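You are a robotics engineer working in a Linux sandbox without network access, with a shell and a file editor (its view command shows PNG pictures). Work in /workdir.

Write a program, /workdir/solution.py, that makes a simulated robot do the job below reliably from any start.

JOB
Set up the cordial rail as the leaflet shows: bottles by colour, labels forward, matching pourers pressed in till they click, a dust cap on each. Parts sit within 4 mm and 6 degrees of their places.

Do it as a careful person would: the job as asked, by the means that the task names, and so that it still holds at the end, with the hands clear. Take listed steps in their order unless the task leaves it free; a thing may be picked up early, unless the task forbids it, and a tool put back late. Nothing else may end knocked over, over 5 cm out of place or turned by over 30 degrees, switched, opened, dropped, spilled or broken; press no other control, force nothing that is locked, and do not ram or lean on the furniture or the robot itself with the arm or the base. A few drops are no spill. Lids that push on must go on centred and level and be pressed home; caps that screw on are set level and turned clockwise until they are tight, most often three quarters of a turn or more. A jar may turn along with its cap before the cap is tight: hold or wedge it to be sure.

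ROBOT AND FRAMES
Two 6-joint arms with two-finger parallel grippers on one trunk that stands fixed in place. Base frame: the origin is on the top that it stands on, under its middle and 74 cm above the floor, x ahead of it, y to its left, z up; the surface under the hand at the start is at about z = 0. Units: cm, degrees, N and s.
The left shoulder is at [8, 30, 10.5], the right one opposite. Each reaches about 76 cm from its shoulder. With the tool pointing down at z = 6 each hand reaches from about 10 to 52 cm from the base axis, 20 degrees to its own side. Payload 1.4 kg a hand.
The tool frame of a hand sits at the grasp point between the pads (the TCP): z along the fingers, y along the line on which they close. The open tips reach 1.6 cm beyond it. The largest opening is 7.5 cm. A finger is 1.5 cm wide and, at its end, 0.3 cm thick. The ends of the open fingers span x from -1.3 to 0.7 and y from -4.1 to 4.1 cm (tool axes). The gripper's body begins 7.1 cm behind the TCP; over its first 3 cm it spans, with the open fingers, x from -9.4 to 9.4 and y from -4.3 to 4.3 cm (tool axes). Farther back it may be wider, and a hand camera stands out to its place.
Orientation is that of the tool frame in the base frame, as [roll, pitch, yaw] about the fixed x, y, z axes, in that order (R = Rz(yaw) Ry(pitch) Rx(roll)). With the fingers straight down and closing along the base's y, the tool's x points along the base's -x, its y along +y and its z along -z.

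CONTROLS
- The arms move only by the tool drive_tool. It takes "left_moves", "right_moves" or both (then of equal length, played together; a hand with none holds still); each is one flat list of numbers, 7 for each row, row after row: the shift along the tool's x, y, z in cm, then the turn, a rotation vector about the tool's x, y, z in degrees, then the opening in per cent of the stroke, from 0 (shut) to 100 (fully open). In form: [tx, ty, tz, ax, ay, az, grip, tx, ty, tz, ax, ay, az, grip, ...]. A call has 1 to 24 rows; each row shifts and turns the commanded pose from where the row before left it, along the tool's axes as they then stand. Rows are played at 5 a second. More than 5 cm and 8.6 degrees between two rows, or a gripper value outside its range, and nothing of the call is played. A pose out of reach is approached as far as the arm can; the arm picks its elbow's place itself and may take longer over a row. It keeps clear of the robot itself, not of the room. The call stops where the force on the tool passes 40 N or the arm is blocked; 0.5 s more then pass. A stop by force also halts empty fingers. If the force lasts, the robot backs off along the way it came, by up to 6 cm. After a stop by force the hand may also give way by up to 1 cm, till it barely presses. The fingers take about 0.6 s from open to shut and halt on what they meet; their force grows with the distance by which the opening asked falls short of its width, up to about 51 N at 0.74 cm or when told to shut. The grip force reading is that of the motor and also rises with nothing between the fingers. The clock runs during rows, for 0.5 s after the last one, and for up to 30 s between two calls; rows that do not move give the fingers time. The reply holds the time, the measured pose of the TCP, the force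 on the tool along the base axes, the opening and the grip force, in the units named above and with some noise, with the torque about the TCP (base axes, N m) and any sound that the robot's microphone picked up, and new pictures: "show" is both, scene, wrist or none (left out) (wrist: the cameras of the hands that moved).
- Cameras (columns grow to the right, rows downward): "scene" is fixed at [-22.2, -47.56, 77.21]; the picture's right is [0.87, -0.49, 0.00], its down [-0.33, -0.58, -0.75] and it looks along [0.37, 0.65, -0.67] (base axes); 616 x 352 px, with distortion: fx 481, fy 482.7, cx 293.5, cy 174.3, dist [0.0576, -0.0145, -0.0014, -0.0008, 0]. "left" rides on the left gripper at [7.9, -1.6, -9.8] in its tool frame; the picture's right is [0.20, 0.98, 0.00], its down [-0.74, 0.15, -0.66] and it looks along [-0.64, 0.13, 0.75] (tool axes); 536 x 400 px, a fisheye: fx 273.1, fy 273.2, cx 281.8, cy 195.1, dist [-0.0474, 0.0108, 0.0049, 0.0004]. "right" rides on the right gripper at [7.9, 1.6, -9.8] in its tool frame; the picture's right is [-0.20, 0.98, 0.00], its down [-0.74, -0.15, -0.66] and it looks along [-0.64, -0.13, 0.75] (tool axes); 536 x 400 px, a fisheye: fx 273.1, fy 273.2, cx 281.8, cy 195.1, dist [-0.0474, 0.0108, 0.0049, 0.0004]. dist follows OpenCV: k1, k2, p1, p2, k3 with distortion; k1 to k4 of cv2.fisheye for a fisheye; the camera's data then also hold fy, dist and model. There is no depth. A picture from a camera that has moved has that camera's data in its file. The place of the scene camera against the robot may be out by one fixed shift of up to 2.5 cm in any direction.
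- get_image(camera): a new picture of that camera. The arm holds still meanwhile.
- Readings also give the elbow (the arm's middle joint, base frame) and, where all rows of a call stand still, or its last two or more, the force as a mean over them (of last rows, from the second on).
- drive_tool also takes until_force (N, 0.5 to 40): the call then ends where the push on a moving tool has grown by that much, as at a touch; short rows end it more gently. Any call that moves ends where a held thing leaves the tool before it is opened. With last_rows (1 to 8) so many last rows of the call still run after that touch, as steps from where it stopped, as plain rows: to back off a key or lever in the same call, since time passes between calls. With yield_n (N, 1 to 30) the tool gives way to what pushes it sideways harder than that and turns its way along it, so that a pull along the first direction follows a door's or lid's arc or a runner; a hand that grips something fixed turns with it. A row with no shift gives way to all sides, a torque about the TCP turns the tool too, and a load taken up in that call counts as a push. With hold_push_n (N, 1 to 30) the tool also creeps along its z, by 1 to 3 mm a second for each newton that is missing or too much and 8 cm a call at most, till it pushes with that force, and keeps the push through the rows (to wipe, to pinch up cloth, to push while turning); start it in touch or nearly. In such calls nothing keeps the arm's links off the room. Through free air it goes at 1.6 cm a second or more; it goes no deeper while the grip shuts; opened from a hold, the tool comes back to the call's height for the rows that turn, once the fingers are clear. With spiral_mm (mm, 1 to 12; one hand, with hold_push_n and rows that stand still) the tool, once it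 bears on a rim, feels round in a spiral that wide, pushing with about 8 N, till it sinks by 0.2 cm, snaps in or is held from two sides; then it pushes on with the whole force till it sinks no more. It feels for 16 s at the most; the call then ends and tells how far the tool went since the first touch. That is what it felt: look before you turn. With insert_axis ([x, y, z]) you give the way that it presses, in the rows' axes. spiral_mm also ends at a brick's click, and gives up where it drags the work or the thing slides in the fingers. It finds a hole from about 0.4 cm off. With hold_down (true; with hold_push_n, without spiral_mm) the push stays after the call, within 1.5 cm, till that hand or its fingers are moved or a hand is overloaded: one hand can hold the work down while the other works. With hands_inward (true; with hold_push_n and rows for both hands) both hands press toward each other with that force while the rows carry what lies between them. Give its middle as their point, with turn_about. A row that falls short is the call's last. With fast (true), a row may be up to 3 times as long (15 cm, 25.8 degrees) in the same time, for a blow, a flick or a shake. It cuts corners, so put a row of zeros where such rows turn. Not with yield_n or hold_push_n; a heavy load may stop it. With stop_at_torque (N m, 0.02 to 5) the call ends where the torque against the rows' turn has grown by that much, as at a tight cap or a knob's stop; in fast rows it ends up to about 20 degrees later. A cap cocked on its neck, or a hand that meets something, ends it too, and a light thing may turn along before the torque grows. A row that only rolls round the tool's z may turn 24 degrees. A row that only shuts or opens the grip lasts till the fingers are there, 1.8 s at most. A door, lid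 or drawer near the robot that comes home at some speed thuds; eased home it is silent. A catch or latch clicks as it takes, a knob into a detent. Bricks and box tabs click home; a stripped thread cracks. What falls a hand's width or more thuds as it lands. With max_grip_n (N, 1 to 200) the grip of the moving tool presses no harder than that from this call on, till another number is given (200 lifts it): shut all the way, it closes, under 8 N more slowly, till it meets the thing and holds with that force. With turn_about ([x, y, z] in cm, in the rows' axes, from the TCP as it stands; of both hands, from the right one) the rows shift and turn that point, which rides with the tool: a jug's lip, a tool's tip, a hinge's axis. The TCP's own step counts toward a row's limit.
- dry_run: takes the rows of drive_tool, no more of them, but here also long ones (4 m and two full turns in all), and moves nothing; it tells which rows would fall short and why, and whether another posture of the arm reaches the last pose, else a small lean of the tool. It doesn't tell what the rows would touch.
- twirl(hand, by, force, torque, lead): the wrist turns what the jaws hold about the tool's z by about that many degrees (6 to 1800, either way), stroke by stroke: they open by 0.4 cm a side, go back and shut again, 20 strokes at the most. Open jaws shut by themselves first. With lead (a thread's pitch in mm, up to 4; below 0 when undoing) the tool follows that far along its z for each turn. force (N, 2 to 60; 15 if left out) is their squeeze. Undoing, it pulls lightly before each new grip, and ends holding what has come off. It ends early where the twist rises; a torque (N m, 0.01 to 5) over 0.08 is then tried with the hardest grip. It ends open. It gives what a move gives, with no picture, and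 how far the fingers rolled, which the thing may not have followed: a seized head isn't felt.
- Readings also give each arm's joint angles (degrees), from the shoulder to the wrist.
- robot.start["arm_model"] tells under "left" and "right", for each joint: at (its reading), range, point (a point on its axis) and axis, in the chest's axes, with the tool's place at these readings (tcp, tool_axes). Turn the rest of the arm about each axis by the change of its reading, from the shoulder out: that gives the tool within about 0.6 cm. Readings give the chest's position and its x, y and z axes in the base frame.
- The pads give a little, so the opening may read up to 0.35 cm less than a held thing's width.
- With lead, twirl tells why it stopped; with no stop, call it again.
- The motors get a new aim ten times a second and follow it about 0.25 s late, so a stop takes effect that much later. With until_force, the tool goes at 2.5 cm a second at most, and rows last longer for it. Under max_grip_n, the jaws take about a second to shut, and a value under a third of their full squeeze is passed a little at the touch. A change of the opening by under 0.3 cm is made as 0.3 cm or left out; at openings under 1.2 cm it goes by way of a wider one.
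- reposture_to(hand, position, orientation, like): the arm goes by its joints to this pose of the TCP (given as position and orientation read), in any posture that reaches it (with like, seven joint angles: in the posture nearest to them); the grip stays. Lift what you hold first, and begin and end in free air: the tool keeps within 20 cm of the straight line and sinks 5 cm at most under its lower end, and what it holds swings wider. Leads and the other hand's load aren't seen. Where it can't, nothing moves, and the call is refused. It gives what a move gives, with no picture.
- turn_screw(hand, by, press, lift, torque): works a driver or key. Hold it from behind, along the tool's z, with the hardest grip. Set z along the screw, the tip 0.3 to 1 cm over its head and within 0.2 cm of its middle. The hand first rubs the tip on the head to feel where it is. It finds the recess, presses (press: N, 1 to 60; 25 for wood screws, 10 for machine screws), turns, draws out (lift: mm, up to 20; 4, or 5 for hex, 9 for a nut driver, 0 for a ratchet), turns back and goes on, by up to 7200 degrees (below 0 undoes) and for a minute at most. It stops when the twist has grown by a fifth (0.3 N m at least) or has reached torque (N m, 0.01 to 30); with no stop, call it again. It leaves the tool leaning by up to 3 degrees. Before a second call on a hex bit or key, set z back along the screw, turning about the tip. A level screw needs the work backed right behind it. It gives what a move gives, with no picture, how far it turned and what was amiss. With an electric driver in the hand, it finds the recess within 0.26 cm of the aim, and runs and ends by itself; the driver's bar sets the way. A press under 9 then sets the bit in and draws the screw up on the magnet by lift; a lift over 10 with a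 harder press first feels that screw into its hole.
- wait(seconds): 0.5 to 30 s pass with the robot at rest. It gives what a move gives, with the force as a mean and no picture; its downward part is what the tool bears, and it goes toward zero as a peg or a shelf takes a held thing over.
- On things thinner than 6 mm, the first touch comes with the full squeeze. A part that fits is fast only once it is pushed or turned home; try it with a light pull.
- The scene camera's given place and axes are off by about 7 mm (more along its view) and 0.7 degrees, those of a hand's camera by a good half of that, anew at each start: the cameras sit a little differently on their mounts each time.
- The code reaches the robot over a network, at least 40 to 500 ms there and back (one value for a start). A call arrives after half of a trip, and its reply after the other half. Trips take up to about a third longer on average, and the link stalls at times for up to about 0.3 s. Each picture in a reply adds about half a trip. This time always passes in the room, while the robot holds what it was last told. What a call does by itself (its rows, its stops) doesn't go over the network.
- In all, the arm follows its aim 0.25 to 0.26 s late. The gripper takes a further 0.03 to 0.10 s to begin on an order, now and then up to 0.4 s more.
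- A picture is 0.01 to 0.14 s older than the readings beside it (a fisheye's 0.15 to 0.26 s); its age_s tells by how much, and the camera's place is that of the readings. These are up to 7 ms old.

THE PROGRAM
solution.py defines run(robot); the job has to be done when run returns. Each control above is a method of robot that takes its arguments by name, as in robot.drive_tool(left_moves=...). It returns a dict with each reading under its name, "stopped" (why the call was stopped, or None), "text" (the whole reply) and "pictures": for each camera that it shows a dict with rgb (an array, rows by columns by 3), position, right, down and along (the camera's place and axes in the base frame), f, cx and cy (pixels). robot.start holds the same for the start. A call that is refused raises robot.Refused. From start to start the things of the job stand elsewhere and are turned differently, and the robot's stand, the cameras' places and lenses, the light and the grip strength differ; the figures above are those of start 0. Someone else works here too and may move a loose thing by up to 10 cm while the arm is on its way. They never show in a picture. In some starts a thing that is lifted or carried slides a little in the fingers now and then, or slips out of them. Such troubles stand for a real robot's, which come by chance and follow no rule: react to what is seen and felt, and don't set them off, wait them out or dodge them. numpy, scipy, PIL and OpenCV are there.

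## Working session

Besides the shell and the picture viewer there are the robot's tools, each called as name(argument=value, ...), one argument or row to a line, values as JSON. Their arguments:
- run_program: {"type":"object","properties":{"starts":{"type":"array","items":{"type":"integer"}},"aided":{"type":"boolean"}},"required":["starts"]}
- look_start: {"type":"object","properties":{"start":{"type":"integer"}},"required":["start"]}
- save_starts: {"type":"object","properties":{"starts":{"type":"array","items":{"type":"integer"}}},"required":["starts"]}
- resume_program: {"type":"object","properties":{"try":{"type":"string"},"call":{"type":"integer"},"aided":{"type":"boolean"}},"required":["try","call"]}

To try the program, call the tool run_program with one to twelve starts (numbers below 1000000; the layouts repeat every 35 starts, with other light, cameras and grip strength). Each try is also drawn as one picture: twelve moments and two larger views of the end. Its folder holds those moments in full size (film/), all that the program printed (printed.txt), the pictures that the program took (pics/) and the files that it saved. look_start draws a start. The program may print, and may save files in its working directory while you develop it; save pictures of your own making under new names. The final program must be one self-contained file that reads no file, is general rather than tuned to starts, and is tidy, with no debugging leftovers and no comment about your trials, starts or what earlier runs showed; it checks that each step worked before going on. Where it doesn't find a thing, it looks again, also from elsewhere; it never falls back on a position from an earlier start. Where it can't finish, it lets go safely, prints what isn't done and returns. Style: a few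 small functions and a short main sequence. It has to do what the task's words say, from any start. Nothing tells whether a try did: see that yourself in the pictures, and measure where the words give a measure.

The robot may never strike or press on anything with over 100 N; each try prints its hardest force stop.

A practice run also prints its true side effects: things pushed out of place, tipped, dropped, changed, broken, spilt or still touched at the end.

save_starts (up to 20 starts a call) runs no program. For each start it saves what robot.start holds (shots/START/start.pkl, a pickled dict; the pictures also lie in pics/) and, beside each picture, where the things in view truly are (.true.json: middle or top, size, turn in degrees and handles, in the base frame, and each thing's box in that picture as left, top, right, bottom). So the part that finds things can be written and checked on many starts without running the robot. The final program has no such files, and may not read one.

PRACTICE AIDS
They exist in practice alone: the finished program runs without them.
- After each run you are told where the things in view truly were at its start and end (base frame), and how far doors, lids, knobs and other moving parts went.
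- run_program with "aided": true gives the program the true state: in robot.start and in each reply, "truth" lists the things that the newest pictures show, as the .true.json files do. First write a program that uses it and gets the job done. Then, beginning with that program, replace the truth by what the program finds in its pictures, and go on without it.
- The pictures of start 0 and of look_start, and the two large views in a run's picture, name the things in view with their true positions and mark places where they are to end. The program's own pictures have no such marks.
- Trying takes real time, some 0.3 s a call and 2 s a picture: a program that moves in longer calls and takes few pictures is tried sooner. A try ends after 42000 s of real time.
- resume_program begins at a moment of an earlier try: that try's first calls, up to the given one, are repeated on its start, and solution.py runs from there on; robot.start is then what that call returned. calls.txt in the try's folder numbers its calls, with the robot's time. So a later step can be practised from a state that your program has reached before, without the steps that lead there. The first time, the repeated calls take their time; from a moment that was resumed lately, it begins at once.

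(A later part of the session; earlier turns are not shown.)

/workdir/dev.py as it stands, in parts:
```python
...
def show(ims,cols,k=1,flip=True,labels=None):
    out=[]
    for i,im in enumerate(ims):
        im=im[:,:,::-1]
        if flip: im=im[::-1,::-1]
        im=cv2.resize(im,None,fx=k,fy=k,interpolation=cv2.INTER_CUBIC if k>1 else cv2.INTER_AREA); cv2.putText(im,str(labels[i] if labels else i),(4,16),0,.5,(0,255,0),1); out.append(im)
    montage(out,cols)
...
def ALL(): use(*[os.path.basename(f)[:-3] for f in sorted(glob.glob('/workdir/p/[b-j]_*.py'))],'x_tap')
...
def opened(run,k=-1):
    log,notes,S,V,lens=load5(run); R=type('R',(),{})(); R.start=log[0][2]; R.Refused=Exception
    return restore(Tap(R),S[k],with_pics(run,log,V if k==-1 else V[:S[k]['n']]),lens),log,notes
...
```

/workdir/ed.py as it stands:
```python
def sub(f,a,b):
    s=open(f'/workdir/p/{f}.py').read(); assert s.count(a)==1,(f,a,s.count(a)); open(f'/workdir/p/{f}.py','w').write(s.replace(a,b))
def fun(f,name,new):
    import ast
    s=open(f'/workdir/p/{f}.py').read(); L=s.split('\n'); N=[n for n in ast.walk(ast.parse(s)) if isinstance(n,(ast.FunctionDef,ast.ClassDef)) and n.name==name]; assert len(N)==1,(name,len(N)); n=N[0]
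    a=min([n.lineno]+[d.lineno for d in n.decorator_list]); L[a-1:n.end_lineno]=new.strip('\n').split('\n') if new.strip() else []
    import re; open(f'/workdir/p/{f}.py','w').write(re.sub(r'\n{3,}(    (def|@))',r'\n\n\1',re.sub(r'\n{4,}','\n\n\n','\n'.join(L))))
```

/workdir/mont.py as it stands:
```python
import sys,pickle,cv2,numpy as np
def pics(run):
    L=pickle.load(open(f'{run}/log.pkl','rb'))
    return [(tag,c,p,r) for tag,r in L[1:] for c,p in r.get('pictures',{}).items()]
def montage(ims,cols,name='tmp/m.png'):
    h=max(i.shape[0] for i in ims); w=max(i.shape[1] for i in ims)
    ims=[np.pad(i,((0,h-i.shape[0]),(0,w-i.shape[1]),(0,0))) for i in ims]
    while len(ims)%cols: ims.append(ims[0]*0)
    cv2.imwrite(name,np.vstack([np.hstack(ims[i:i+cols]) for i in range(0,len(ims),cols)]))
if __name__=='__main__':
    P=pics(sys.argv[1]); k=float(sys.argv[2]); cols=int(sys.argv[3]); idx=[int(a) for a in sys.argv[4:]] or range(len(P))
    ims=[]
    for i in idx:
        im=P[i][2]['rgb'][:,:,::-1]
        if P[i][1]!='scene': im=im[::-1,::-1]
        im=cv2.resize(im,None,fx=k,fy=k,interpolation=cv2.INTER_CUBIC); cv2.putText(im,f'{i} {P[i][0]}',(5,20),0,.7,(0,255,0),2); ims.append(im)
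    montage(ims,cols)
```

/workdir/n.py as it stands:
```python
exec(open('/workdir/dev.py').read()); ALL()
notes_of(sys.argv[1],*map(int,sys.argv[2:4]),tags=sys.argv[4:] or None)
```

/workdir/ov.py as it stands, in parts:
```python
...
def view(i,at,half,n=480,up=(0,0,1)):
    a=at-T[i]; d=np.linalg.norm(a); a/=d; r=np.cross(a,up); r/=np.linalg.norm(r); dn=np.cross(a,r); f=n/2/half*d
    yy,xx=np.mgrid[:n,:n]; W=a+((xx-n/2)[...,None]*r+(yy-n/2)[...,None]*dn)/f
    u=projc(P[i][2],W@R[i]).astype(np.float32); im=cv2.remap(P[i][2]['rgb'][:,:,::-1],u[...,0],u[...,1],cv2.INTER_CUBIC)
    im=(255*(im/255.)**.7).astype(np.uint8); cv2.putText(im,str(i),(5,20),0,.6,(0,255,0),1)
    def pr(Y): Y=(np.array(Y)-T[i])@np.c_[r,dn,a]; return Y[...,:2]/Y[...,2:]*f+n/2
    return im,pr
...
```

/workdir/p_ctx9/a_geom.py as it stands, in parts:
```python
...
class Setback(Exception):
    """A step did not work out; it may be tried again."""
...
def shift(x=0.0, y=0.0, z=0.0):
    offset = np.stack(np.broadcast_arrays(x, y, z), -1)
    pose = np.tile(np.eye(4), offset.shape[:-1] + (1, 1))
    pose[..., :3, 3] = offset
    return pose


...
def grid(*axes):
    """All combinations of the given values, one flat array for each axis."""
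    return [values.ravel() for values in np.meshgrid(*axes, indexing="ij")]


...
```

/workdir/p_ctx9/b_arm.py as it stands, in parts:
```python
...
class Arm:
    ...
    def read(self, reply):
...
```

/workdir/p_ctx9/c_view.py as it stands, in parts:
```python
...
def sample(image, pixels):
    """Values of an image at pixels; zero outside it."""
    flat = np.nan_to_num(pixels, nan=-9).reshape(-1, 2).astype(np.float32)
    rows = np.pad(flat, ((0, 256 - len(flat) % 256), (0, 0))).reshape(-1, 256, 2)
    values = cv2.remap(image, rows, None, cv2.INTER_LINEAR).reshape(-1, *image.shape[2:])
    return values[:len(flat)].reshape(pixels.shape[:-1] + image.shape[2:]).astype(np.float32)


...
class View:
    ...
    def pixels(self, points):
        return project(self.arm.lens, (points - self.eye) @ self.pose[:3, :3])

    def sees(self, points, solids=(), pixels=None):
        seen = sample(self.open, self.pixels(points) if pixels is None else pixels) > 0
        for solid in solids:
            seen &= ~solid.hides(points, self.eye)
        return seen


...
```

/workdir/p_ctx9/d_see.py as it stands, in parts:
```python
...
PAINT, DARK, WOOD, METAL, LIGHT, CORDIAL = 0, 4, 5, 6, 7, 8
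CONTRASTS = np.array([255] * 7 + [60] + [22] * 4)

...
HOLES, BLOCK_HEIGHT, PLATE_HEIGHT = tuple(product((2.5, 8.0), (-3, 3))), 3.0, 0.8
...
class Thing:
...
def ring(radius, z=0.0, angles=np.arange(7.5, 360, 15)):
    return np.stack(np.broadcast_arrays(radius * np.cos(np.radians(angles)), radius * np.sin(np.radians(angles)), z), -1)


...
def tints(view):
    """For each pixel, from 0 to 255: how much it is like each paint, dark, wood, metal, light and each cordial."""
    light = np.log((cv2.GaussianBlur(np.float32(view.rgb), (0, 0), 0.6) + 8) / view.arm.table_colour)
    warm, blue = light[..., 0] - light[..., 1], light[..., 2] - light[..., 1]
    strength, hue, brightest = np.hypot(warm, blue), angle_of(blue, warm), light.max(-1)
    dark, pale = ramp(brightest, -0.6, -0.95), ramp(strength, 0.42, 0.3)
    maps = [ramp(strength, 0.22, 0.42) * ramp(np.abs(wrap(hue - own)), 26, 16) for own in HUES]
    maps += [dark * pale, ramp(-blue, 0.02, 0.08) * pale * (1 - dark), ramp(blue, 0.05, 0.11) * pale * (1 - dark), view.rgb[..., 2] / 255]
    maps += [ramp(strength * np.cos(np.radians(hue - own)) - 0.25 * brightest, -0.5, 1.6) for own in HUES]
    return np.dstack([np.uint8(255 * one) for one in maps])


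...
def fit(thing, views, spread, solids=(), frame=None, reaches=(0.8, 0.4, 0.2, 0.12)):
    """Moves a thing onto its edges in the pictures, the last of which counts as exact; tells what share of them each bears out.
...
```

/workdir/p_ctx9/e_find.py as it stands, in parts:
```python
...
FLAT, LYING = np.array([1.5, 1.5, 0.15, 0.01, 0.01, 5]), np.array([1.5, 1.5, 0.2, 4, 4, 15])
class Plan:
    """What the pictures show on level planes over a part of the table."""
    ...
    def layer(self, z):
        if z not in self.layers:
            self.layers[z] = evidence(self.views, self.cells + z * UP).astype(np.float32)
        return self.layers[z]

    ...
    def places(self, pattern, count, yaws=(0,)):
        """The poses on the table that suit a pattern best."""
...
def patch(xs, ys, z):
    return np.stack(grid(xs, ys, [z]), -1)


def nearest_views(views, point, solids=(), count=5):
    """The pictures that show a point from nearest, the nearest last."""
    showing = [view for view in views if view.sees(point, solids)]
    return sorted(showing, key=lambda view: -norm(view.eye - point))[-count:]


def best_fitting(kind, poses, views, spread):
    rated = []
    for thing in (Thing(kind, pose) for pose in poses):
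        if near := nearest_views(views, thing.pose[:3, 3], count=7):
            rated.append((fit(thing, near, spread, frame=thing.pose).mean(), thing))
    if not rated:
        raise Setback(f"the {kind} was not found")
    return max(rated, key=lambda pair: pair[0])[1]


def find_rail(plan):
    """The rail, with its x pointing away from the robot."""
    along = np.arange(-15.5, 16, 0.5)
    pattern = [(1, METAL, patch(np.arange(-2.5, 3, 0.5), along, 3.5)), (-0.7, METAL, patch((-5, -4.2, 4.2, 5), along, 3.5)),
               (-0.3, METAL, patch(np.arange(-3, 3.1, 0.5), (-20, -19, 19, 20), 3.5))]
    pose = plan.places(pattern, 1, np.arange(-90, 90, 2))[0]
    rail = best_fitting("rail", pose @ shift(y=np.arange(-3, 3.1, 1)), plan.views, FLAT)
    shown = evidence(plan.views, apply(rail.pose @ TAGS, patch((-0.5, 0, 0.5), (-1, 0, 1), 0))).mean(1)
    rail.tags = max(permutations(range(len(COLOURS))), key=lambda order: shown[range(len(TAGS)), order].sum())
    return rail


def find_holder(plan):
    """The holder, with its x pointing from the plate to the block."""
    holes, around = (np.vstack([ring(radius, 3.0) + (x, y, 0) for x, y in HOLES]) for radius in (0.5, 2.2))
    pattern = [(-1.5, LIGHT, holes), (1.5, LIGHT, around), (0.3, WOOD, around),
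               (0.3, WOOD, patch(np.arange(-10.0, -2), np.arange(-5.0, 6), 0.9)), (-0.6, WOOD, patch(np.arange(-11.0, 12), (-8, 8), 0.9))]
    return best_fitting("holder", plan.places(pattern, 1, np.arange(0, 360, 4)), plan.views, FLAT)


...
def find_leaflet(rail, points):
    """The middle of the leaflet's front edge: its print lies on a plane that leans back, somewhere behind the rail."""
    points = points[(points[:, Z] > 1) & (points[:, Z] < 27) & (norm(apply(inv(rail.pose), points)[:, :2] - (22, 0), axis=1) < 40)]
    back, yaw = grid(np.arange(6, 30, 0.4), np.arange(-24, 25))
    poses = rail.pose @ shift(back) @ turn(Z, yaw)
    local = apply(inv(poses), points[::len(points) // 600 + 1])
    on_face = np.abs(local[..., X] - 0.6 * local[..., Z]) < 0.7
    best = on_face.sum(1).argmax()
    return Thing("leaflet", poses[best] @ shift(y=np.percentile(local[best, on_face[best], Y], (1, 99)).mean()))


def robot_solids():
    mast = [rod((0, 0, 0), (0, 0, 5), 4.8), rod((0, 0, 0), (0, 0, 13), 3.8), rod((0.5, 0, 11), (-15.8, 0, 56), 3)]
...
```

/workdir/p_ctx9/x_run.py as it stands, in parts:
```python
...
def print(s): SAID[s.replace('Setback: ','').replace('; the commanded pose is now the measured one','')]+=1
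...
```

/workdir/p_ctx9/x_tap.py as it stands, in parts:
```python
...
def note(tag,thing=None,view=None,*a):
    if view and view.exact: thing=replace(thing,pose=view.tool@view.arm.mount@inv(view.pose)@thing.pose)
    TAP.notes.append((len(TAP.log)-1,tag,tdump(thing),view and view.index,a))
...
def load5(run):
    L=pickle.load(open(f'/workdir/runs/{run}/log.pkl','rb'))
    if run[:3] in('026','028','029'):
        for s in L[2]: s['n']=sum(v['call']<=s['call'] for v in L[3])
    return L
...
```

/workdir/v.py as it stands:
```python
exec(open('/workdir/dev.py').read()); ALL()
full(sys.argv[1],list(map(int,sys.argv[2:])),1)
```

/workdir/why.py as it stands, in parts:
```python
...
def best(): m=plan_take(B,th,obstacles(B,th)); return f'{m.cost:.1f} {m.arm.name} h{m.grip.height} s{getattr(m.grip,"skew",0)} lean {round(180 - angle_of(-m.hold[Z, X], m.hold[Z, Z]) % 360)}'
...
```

View /workdir/tmp/m.png

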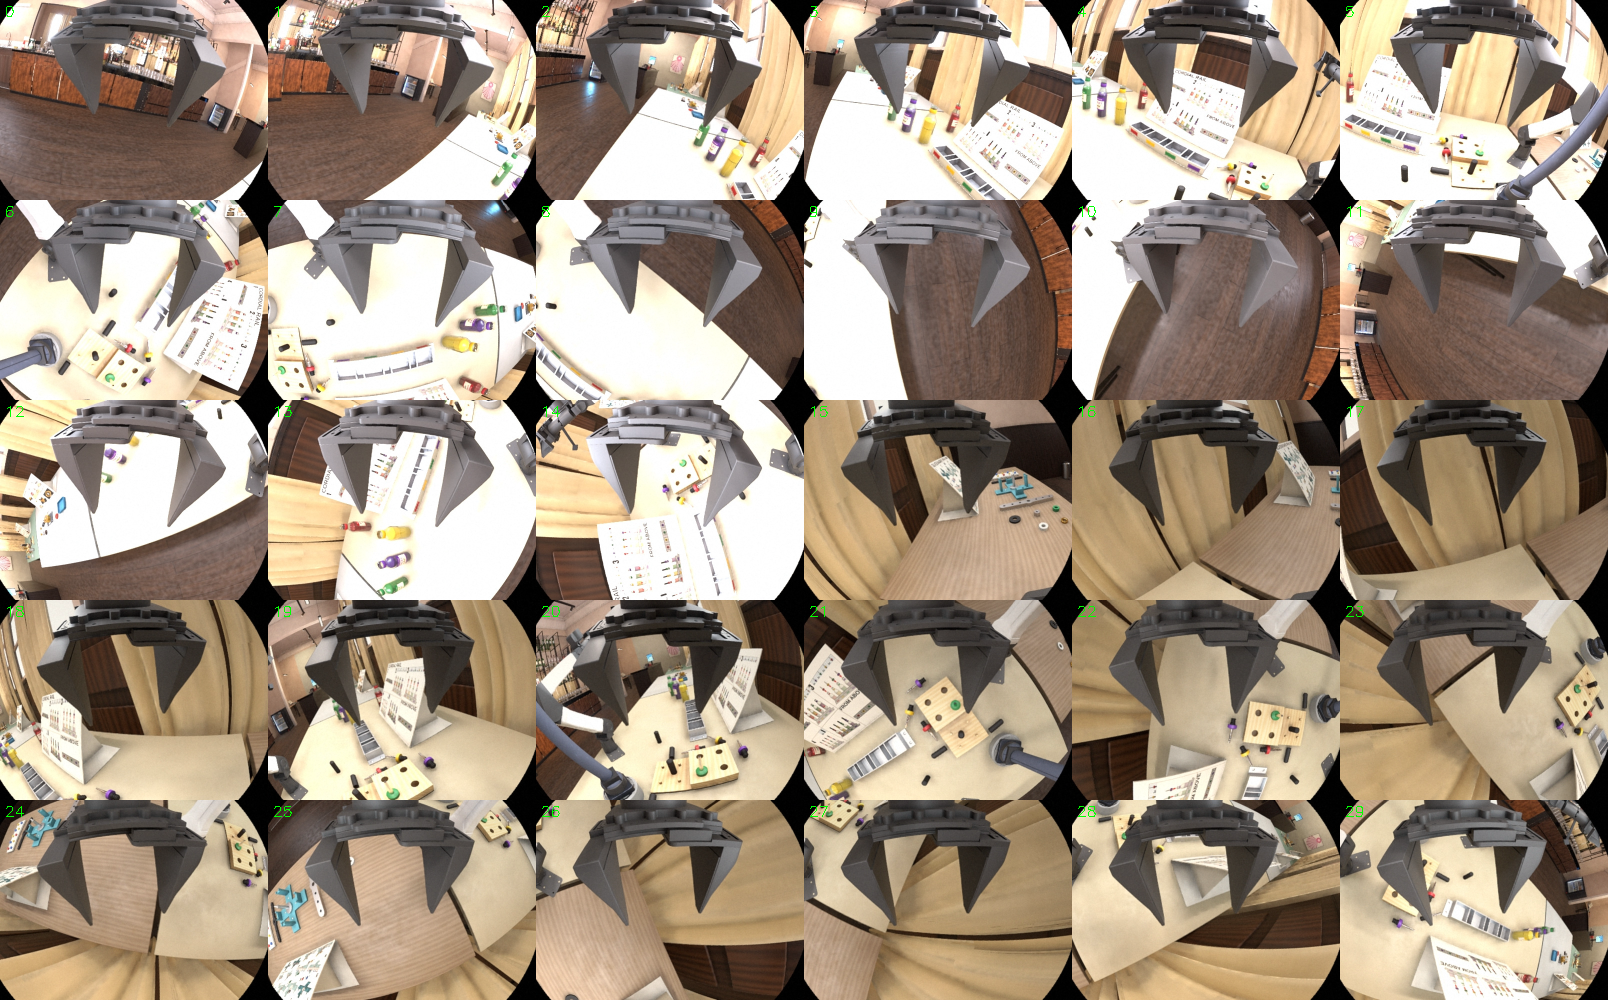

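```bash
cd /workdir && cat > t111.py <<'EOF'
exec(open('/workdir/dev.py').read()); ALL()
for run in sorted(os.path.basename(os.path.dirname(f)) for f in glob.glob('runs/*/frames0.bin')):
    try: log,notes,S,V,lens=load5(run)
    except Exception as e: print(run,'no log'); continue
    if not S or S[0]['tag']!='stock': continue
    a,b=[np.array(x['table_colour']) for x in S[0]['arms']]
    print(run,a,b,(a/a[1])[[0,2]],(b/b[1])[[0,2]])
EOF
OMP_NUM_THREADS=1 python3 t111.py 2>&1 | head -70
```

```text
029_start13 [224.16 213.   187.71] [245.2  230.   202.81] [1.05 0.88] [1.07 0.88]
029_start14 [236.56 218.   189.18] [244.   230.   198.28] [1.09 0.87] [1.06 0.86]
029_start15 [249.91 223.   183.25] [206.67 191.   161.79] [1.12 0.82] [1.08 0.85]
029_start16 [220.85 205.   176.9 ] [210.79 196.   173.42] [1.08 0.86] [1.08 0.88]
029_start17 [218.32 207.   178.95] [211.86 203.   173.24] [1.05 0.86] [1.04 0.85]
029_start18 [193.49 187.   161.5 ] [188.47 178.   152.31] [1.03 0.86] [1.06 0.86]
029_start19 [187.24 181.   162.  ] [227.65 215.   189.6 ] [1.03 0.9 ] [1.06 0.88]
029_start20 [192.47 179.   155.2 ] [262.   254.   212.49] [1.08 0.87] [1.03 0.84]
029_start7 [212.93 193.   162.  ] [220.4  208.   175.85] [1.1  0.84] [1.06 0.85]
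030_start22 [219.61 197.   165.72] [212.76 197.   165.79] [1.11 0.84] [1.08 0.84]
030_start23 [237.48 210.   171.34] [227.47 209.   175.26] [1.13 0.82] [1.09 0.84]
030_start24 [234.24 214.   178.67] [259.4 239.  202.4] [1.09 0.83] [1.09 0.85]
030_start25 [250.06 226.   189.35] [226.97 207.   170.77] [1.11 0.84] [1.1  0.82]
030_start26 [240.61 213.   179.16] [225.22 203.   170.52] [1.13 0.84] [1.11 0.84]
030_start27 [244.07 201.   161.19] [242.65 223.   185.5 ] [1.21 0.8 ] [1.09 0.83]
030_start28 [228.89 208.   173.51] [248.83 229.   190.23] [1.1  0.83] [1.09 0.83]
030_start29 [190.84 169.   139.73] [223.54 201.   165.14] [1.13 0.83] [1.11 0.82]
030_start30 [183.56 174.   157.81] [225.8  210.   174.83] [1.05 0.91] [1.08 0.83]
036_start101 [194.52 182.   154.49] [226.67 200.   168.53] [1.07 0.85] [1.13 0.84]
036_start110 [262. 262. 260.] [230.94 213.   179.64] [1.   0.99] [1.08 0.84]
036_start126 [222.23 214.   182.68] [220.23 197.   161.01] [1.04 0.85] [1.12 0.82]
036_start208 [215.92 199.   169.52] [277.77 262.   234.24] [1.09 0.85] [1.06 0.89]
036_start215 [202.1  191.   167.82] [193.48 174.   151.55] [1.06 0.88] [1.11 0.87]
036_start244 [210.9  196.   169.19] [242.52 222.   187.69] [1.08 0.86] [1.09 0.85]
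036_start255 [255.03 247.   217.12] [226.1  223.   197.05] [1.03 0.88] [1.01 0.88]
036_start270 [193.03 195.   173.8 ] [225.49 206.   177.34] [0.99 0.89] [1.09 0.86]
036_start276 [234.  203.  167.7] [260.65 210.   166.37] [1.15 0.83] [1.24 0.79]
```

```bash
cd /workdir && cat > e1.py <<'EOF'
from ed import *
sub('d_see','''CONTRASTS = ''','''CREAM = np.array([1.27, 1.18, 1])  # the table's usual red, green and blue
CONTRASTS = ''')
fun('d_see','table_colour','''
def undazzled(rgb):
    """Brightness by channel; where that is burnt out, at least what the table would have."""
    return np.float32(np.maximum(rgb + 8, (rgb > 250) * CREAM * (rgb[..., 2:] + 8)))


def table_colour(views):
    """The colour of the bare table in front of the robot, as one camera sees it."""
    points = np.stack(grid(np.arange(5.0, 35), np.arange(-25.0, 25), [0.0]), -1)
    seen = undazzled(np.vstack([sample(view.rgb, view.pixels(points))[view.sees(points)] for view in views]))
    return np.median(seen / seen[:, 1:2], 0) * np.median(seen[:, 1])
''')
sub('d_see','light = np.log((cv2.GaussianBlur(np.float32(view.rgb), (0, 0), 0.6) + 8) / view.arm.table_colour)','light = np.log(undazzled(cv2.GaussianBlur(np.float32(view.rgb), (0, 0), 0.6)) / view.arm.table_colour)')
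EOF
python3 e1.py; cat > t112.py <<'EOF'
exec(open('/workdir/dev.py').read()); ALL()
ims=[]
for run in sys.argv[1:]:
    B,log,notes=opened(run,0); V=B.views[:30]
    for a in B.arms: o=a.table_colour; a.table_colour=table_colour([v for v in V if v.arm is a]); print(run,o,a.table_colour)
    plan=Plan(V); L=plan.layer(3.5); L2=plan.layer(1.9)
    ims+=[np.uint8(255*L[...,[METAL,WOOD,DARK]]),np.uint8(255*np.clip(L2[...,:4]@np.array([[1,0,0],[1,1,0],[0,1,0],[.6,0,1]]),0,1))]
show(ims,4,1)
EOF
OMP_NUM_THREADS=1 python3 t112.py 036_start110 036_start208 036_start255 036_start101
```

```text
036_start110 [262. 262. 260.] [327.66 304.44 258.  ]
036_start110 [230.94 213.   179.64] [230.67 213.   180.15]
036_start208 [215.92 199.   169.52] [216.35 199.   169.85]
036_start208 [277.77 262.   234.24] [289.56 269.04 228.  ]
036_start255 [255.03 247.   217.12] [257.19 247.   217.06]
036_start255 [226.1  223.   197.05] [226.81 223.   196.95]
036_start101 [194.52 182.   154.49] [194.65 182.   154.45]
036_start101 [226.67 200.   168.53] [226.74 200.   168.22]
```

View /workdir/tmp/m.png

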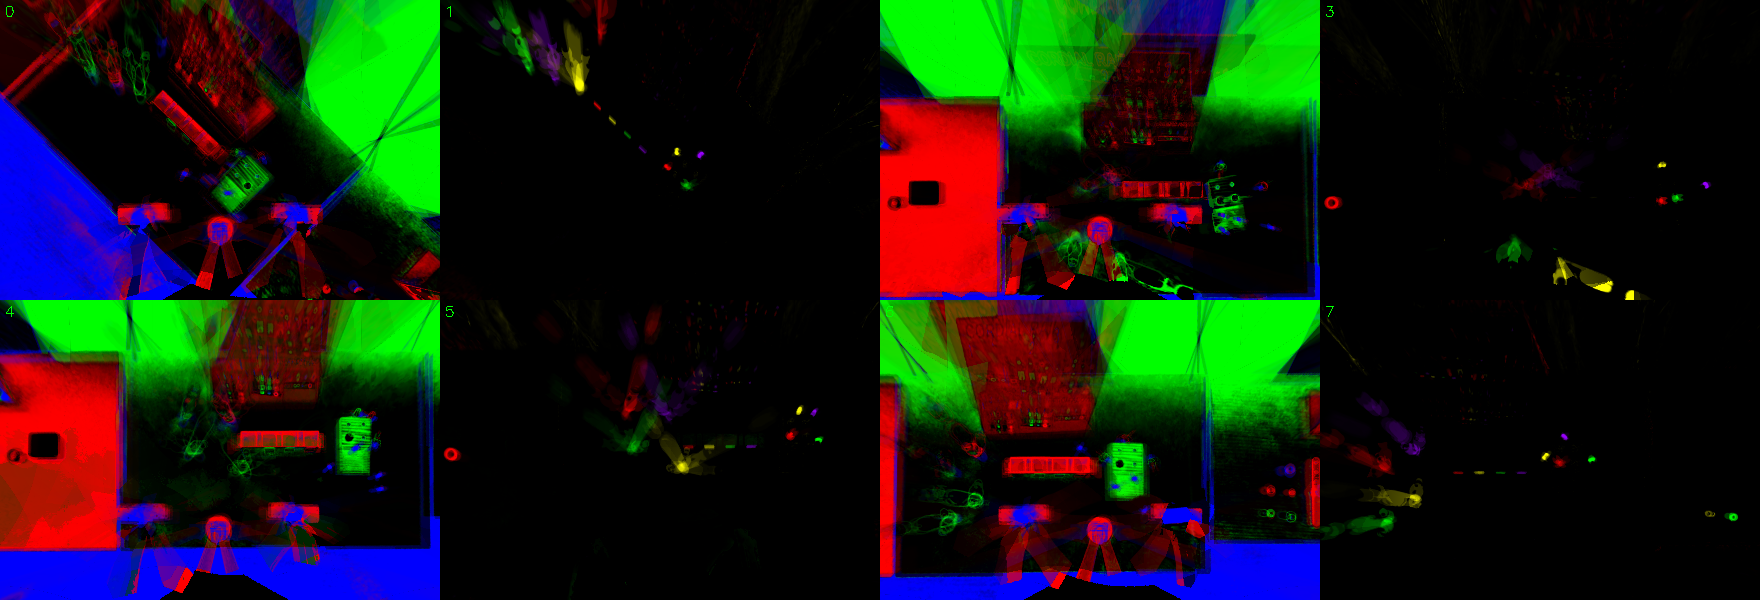

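```bash
cd /workdir && cat > t113.py <<'EOF'
exec(open('/workdir/dev.py').read()); ALL()
for run in sys.argv[1:]:
    run=os.path.basename(run)
    try: B,log,notes=opened(run,0)
    except Exception: continue
    V=B.views[:30]
    if V[0].rgb.size<10: continue
    for a in B.arms: a.table_colour=table_colour([v for v in V if v.arm is a])
    plan=Plan(V)
    along = np.arange(-15.5, 16, 0.5)
    pattern = [(1, METAL, patch(np.arange(-2.5, 3, 0.5), along, 3.5)), (-0.7, METAL, patch((-5, -4.2, 4.2, 5), along, 3.5)),
               (-0.3, METAL, patch(np.arange(-3, 3.1, 0.5), (-20, -19, 19, 20), 3.5))]
    s=run+' rail'
    for pose in plan.places(pattern, 3, np.arange(-90, 90, 2)):
        R=[]
        for p in pose @ shift(y=np.arange(-3, 3.1, 1)):
            t=Thing('rail',p); near=nearest_views(V,p[:3,3],count=7); R.append((fit(t,near,FLAT,frame=t.pose).mean() if near else 0,norm((t.pose-B.fixtures['rail'].pose)[:3,3])))
        s+=' %.2f@%.0f'%max(R)
    holes, around = (np.vstack([ring(radius, 3.0) + (x, y, 0) for x, y in HOLES]) for radius in (0.5, 2.2))
    pattern = [(-1.5, LIGHT, holes), (1.5, LIGHT, around), (0.3, WOOD, around),
               (0.3, WOOD, patch(np.arange(-10.0, -2), np.arange(-5.0, 6), 0.9)), (-0.6, WOOD, patch(np.arange(-11.0, 12), (-8, 8), 0.9))]
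    s+=' holder'
    for p in plan.places(pattern, 3, np.arange(0, 360, 4)):
        t=Thing('holder',p); near=nearest_views(V,p[:3,3],count=7); s+=' %.2f@%.0f'%(fit(t,near,FLAT,frame=t.pose).mean() if near else 0,norm((t.pose-B.fixtures['holder'].pose)[:3,3]))
    print(s,flush=True)
EOF
export OMP_NUM_THREADS=1; (timeout 550 python3 t113.py runs/036* runs/029_start1[3-6] > tmp/a.txt 2>&1 &  timeout 550 python3 t113.py runs/030* runs/029_start{17,18,19,20,7} > tmp/b.txt 2>&1; wait); cat tmp/a.txt tmp/b.txt
```

```text
036_start101 rail 0.57@1 0.14@109 0.08@70 holder 0.75@0 0.76@11 0.45@5
036_start110 rail 0.48@122 0.12@93 0.12@89 holder 0.70@0 0.69@10 0.60@8
036_start126 rail 0.62@1 0.08@114 0.08@118 holder 0.96@0 0.90@10 0.56@6
036_start208 rail 0.44@0 0.14@81 0.41@8 holder 0.43@0 0.49@11 0.46@7
036_start215 rail 0.64@1 0.13@51 0.15@55 holder 0.75@0 0.71@10 0.53@6
036_start244 rail 0.65@1 0.65@1 0.58@9 holder 0.73@0 0.69@10 0.60@7
036_start255 rail 0.58@1 0.58@1 0.13@91 holder 0.70@0 0.74@10 0.66@7
036_start270 rail 0.64@1 0.14@91 0.07@73 holder 0.95@0 0.95@10 0.59@8
036_start276 rail 0.59@1 0.17@109 0.15@109 holder 0.74@0 0.75@11 0.62@7
029_start13 rail 0.63@1 0.52@9 0.17@88 holder 0.70@0 0.72@11 0.44@4
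029_start14 rail 0.61@1 0.08@117 0.18@74 holder 0.75@0 0.69@11 0.61@5
029_start15 rail 0.63@0 0.08@114 0.08@114 holder 0.59@0 0.42@6 0.40@5
029_start16 rail 0.59@1 0.06@70 0.08@62 holder 0.74@0 0.72@11 0.64@8
030_start22 rail 0.65@1 0.17@88 0.09@73 holder 0.65@0 0.47@6 0.42@5
030_start23 rail 0.65@1 0.13@89 0.12@75 holder 0.62@0 0.60@11 0.50@6
030_start24 rail 0.63@1 0.51@9 0.13@90 holder 0.75@0 0.56@5 0.69@5
030_start25 rail 0.64@1 0.15@91 0.06@72 holder 0.95@0 0.95@10 0.59@8
030_start26 rail 0.60@1 0.06@117 0.12@115 holder 0.74@0 0.72@10 0.62@7
030_start27 rail 0.65@1 0.17@88 0.09@72 holder 0.55@0 0.47@4 0.47@6
030_start28 rail 0.64@1 0.12@90 0.13@88 holder 0.51@0 0.57@10 0.34@5
030_start29 rail 0.64@1 0.18@107 0.09@62 holder 0.73@0 0.76@10 0.50@5
030_start30 rail 0.60@1 0.10@51 0.13@65 holder 0.73@0 0.74@10 0.60@7
029_start17 rail 0.64@1 0.17@88 0.09@73 holder 0.74@0 0.76@10 0.46@4
029_start18 rail 0.65@1 0.17@88 0.07@72 holder 0.49@0 0.46@11 0.31@6
029_start19 rail 0.64@1 0.18@109 0.17@109 holder 0.68@0 0.68@10 0.44@4
029_start20 rail 0.62@1 0.18@82 0.10@72 holder 0.70@0 0.71@10 0.61@7
029_start7 rail 0.65@1 0.15@88 0.08@73 holder 0.96@0 0.96@10 0.60@5
```

```bash
cd /workdir && cat > e2.py <<'EOF'
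from ed import *
fun('e_find','best_fitting','''
def find_fixture(plan, kind, pattern, yaws, slides=(0,)):
    """The thing at the likeliest place for its pattern where its edges show too, slid along its y to suit them best."""
    for pose in plan.places(pattern, 3, yaws):
        views, things = nearest_views(plan.views, pose[:3, 3], count=7), [Thing(kind, pose @ shift(y=y)) for y in slides]
        if views and max(shares := [fit(thing, views, FLAT, frame=thing.pose).mean() for thing in things]) > 0.3:
            return things[np.argmax(shares)]
    raise Setback(f"the {kind} was not found")
''')
sub('e_find','''    pose = plan.places(pattern, 1, np.arange(-90, 90, 2))[0]
    rail = best_fitting("rail", pose @ shift(y=np.arange(-3, 3.1, 1)), plan.views, FLAT)
''','''    rail = find_fixture(plan, "rail", pattern, np.arange(-90, 90, 2), range(-3, 4))
''')
sub('e_find','''best_fitting("holder", plan.places(pattern, 1, np.arange(0, 360, 4)), plan.views, FLAT)''','''find_fixture(plan, "holder", pattern, np.arange(0, 360, 4))''')
sub('e_find','''    best = on_face.sum(1).argmax()
''','''    best = on_face.sum(1).argmax()
    note("leaflet", None, None, on_face[best].sum())
    if on_face[best].sum() < 15:
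        raise Setback("the leaflet was not found")
''')
EOF
python3 e2.py; OMP_NUM_THREADS=1 python3 n.py 036_start208 0 99999 examine setback state gripped move 2>&1 | grep -n "" | grep -i -B2 -A32 "slipped" | cut -c1-190 | head -90
```

```text
(no output)
```

```bash
cd /workdir && OMP_NUM_THREADS=1 python3 n.py 036_start208 0 99999 > tmp/n208.txt 2>&1; cat n.py; wc -l tmp/n208.txt; grep -E "setback|yellow pourer|state" tmp/n208.txt | cut -c1-170 | tail -n +8 | head -70
```

```text
exec(open('/workdir/dev.py').read()); ALL()
notes_of(sys.argv[1],*map(int,sys.argv[2:4]),tags=sys.argv[4:] or None)
992 tmp/n208.txt
335 setback  the left hand is held up
338 state  5 bottle 824 97 299
390 state  6 bottle 911 103 299
464 state  7 bottle 1042 114 300
521 state  8 bottle 1146 127 300
598 state  9 bottle 1275 139 301
655 state  10 bottle 1368 151 301
750 state  11 pourer 1516 164 302
798 state  12 pourer 1600 177 302
829 setback  the purple pourer cannot be set down as it is held
849 state  13 pourer 1682 186 303
868 setback  the purple pourer cannot be set down as it is held
888 state  14 pourer 1742 193 303
914 setback  the purple pourer cannot be set down as it is held
934 state  15 pourer 1812 202 303
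1016 state  16 pourer 1976 215 304
1060 state  17 pourer 2077 228 304
1074 setback  the green pourer is no longer where it was
1076 state  18 pourer 2107 234 304
1130 state  19 pourer 2198 250 305
1212 state  20 pourer 2343 269 305
1248 state  21 pourer 2402 272 306
1327 state  22 pourer 2540 286 306
1374 state  23 pourer 2619 293 307
1378 examine yellow pourer v310 1 | true [24.4, -49.1, 1.5] t90 y-180 err [-0.23 -0.03  0.01] tilt 84.8
1382 examine yellow pourer v311 1 | true [24.4, -49.1, 1.5] t90 y-180 err [-0.2  -0.09 -0.04] tilt 86.4
1382 move yellow pourer 13.94 right h2.5/s0/a0.0/b0 -60 False
1386 refit yellow pourer v312 0.51 0.45620915 | true [24.4, -49.1, 1.5] t90 y-180 err [ 0.27  0.01 -0.1 ] tilt 87.1
1390 refit yellow pourer v313 0.61 0.49078628 | true [24.4, -49.1, 1.5] t90 y-180 err [0.14 0.04 0.03] tilt 86.9
1394 gripped yellow pourer 2.77
1396 held yellow pourer v314 [0.54] 2.77 | true [24.2, -48.8, 5.1] t89 y64 err [ 0.22 -0.02  0.07] tilt 91.2
1401 slid yellow pourer v315 [0.72] | true [28.4, 13.5, 4.8] t88 y122 err [-0.06  0.01  0.55] tilt 71.9
1401 held yellow pourer v315 [0.72] 2.77 | true [28.4, 13.5, 4.8] t88 y122 err [-0.06  0.01  0.55] tilt 71.9
1405 held yellow pourer v316 [0.63] 2.77 | true [28.7, 13.8, 4.7] t105 y-179 err [-0.24 -0.15  0.64] tilt 89.1
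1415 held yellow pourer v317 [0.65] 2.74 | true [28.8, 14.1, 1.2] t104 y180 err [-0.31 -0.19  0.57] tilt 88.7
1415 down yellow pourer [ 0.02 -0.03  0.23] [ 0.36  1.39  1.44 -2.    0.45  0.32]
1418 refit yellow pourer v318 0.76 0.5499316 | true [29.1, 14.2, 1.5] t90 y131 err [ 0.21 -0.19  0.18] tilt 87.4
1419 state  24 pourer 2704 306 307
1423 examine yellow pourer v319 1 | true [29.1, 14.3, 1.5] t90 y131 err [-0.36  0.01 -0.2 ] tilt 87.1
1427 examine yellow pourer v320 1 | true [29.1, 14.3, 1.5] t90 y131 err [-0.31 -0.07 -0.04] tilt 87.1
1427 move yellow pourer 5.51 left h4.3/s0/a0.0/b0 50 True
1440 refit yellow pourer v324 0.79 0.74626863 | true [29.1, 14.3, 1.5] t90 y131 err [-0.13 -0.17 -0.22] tilt 88.1
1443 refit yellow pourer v325 0.75 0.7535664 | true [29.1, 14.3, 1.5] t90 y131 err [-0.06 -0.18 -0.32] tilt 88.9
1447 gripped yellow pourer 0.87
1449 held yellow pourer v326 [0.74] 0.87 | true [29.6, 15.0, 5.3] t90 y130 err [ 0.02 -0.11 -0.21] tilt 90.0
1450 setback  stopped in row 24 (left hand): the held thing left the tool; the commanded pose is now the measured one
1455 state  25 pourer 2759 312 307
1458 examine yellow pourer v327 0 | true [52.1, 37.8, 0.7] t96 y172 err [-15.45 -18.81   2.06] tilt 62.4
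1462 examine yellow pourer v328 0 | true [52.1, 37.8, 0.7] t96 y172 err [-15.45 -18.81   2.06] tilt 62.4
1465 examine yellow pourer v329 0 | true [52.1, 37.8, 0.7] t96 y172 err [-15.45 -18.81   2.06] tilt 62.4
1533 setback  the yellow pourer had to be searched for
1535 state  26 pourer 2884 321 308
1539 examine yellow pourer v360 1 | true [52.1, 37.8, 0.7] t96 y172 err [ -48.82 -107.35    0.8 ] tilt 90.7
1542 examine yellow pourer v361 1 | true [52.1, 37.8, 0.7] t96 y172 err [ -48.3  -106.69    0.69] tilt 86.5
1542 move yellow pourer 14.18 right h4.3/s0/a0.0/b0 90 False
1546 refit yellow pourer v362 0.47 0.42553192 | true [52.1, 37.8, 0.7] t96 y172 err [ -48.39 -106.94    0.48] tilt 87.1
1549 refit yellow pourer v363 0.50 0.42553192 | true [52.1, 37.8, 0.7] t96 y172 err [ -48.42 -106.69    0.3 ] tilt 89.4
1559 gripped yellow pourer 0.00
1559 setback  the yellow pourer is not between the fingers
1565 state  27 pourer 2927 330 308
1568 examine yellow pourer v364 0 | true [52.1, 37.8, 0.7] t96 y172 err [ -48.48 -106.74    0.33] tilt 89.6
1572 examine yellow pourer v365 1 | true [52.1, 37.8, 0.7] t96 y172 err [ -53.87 -108.47    0.63] tilt 90.4
1576 examine yellow pourer v366 1 | true [52.1, 37.8, 0.7] t96 y172 err [-45.39 -94.54   1.55] tilt 90.6
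1579 examine yellow pourer v367 1 | true [52.1, 37.8, 0.7] t96 y172 err [-48.9  -96.76   1.34] tilt 86.1
1579 move yellow pourer 14.80 right h4.3/s0/a0.0/b0 90 False
1585 refit yellow pourer v369 0.35 0.37777779 | true [52.1, 37.8, 0.7] t96 y172 err [-48.41 -96.57   1.23] tilt 86.9
1589 refit yellow pourer v370 0.38 0.37786493 | true [52.1, 37.8, 0.7] t96 y172 err [-48.38 -96.55   1.22] tilt 90.2
1594 gripped yellow pourer 0.00
1594 setback  the yellow pourer is not between the fingers
1600 state  28 pourer 2985 342 308
```

```bash
cd /workdir && OMP_NUM_THREADS=1 python3 v.py 036_start208 327 329 333 360 361 362 363 366 369
```

```text
(no output)
```

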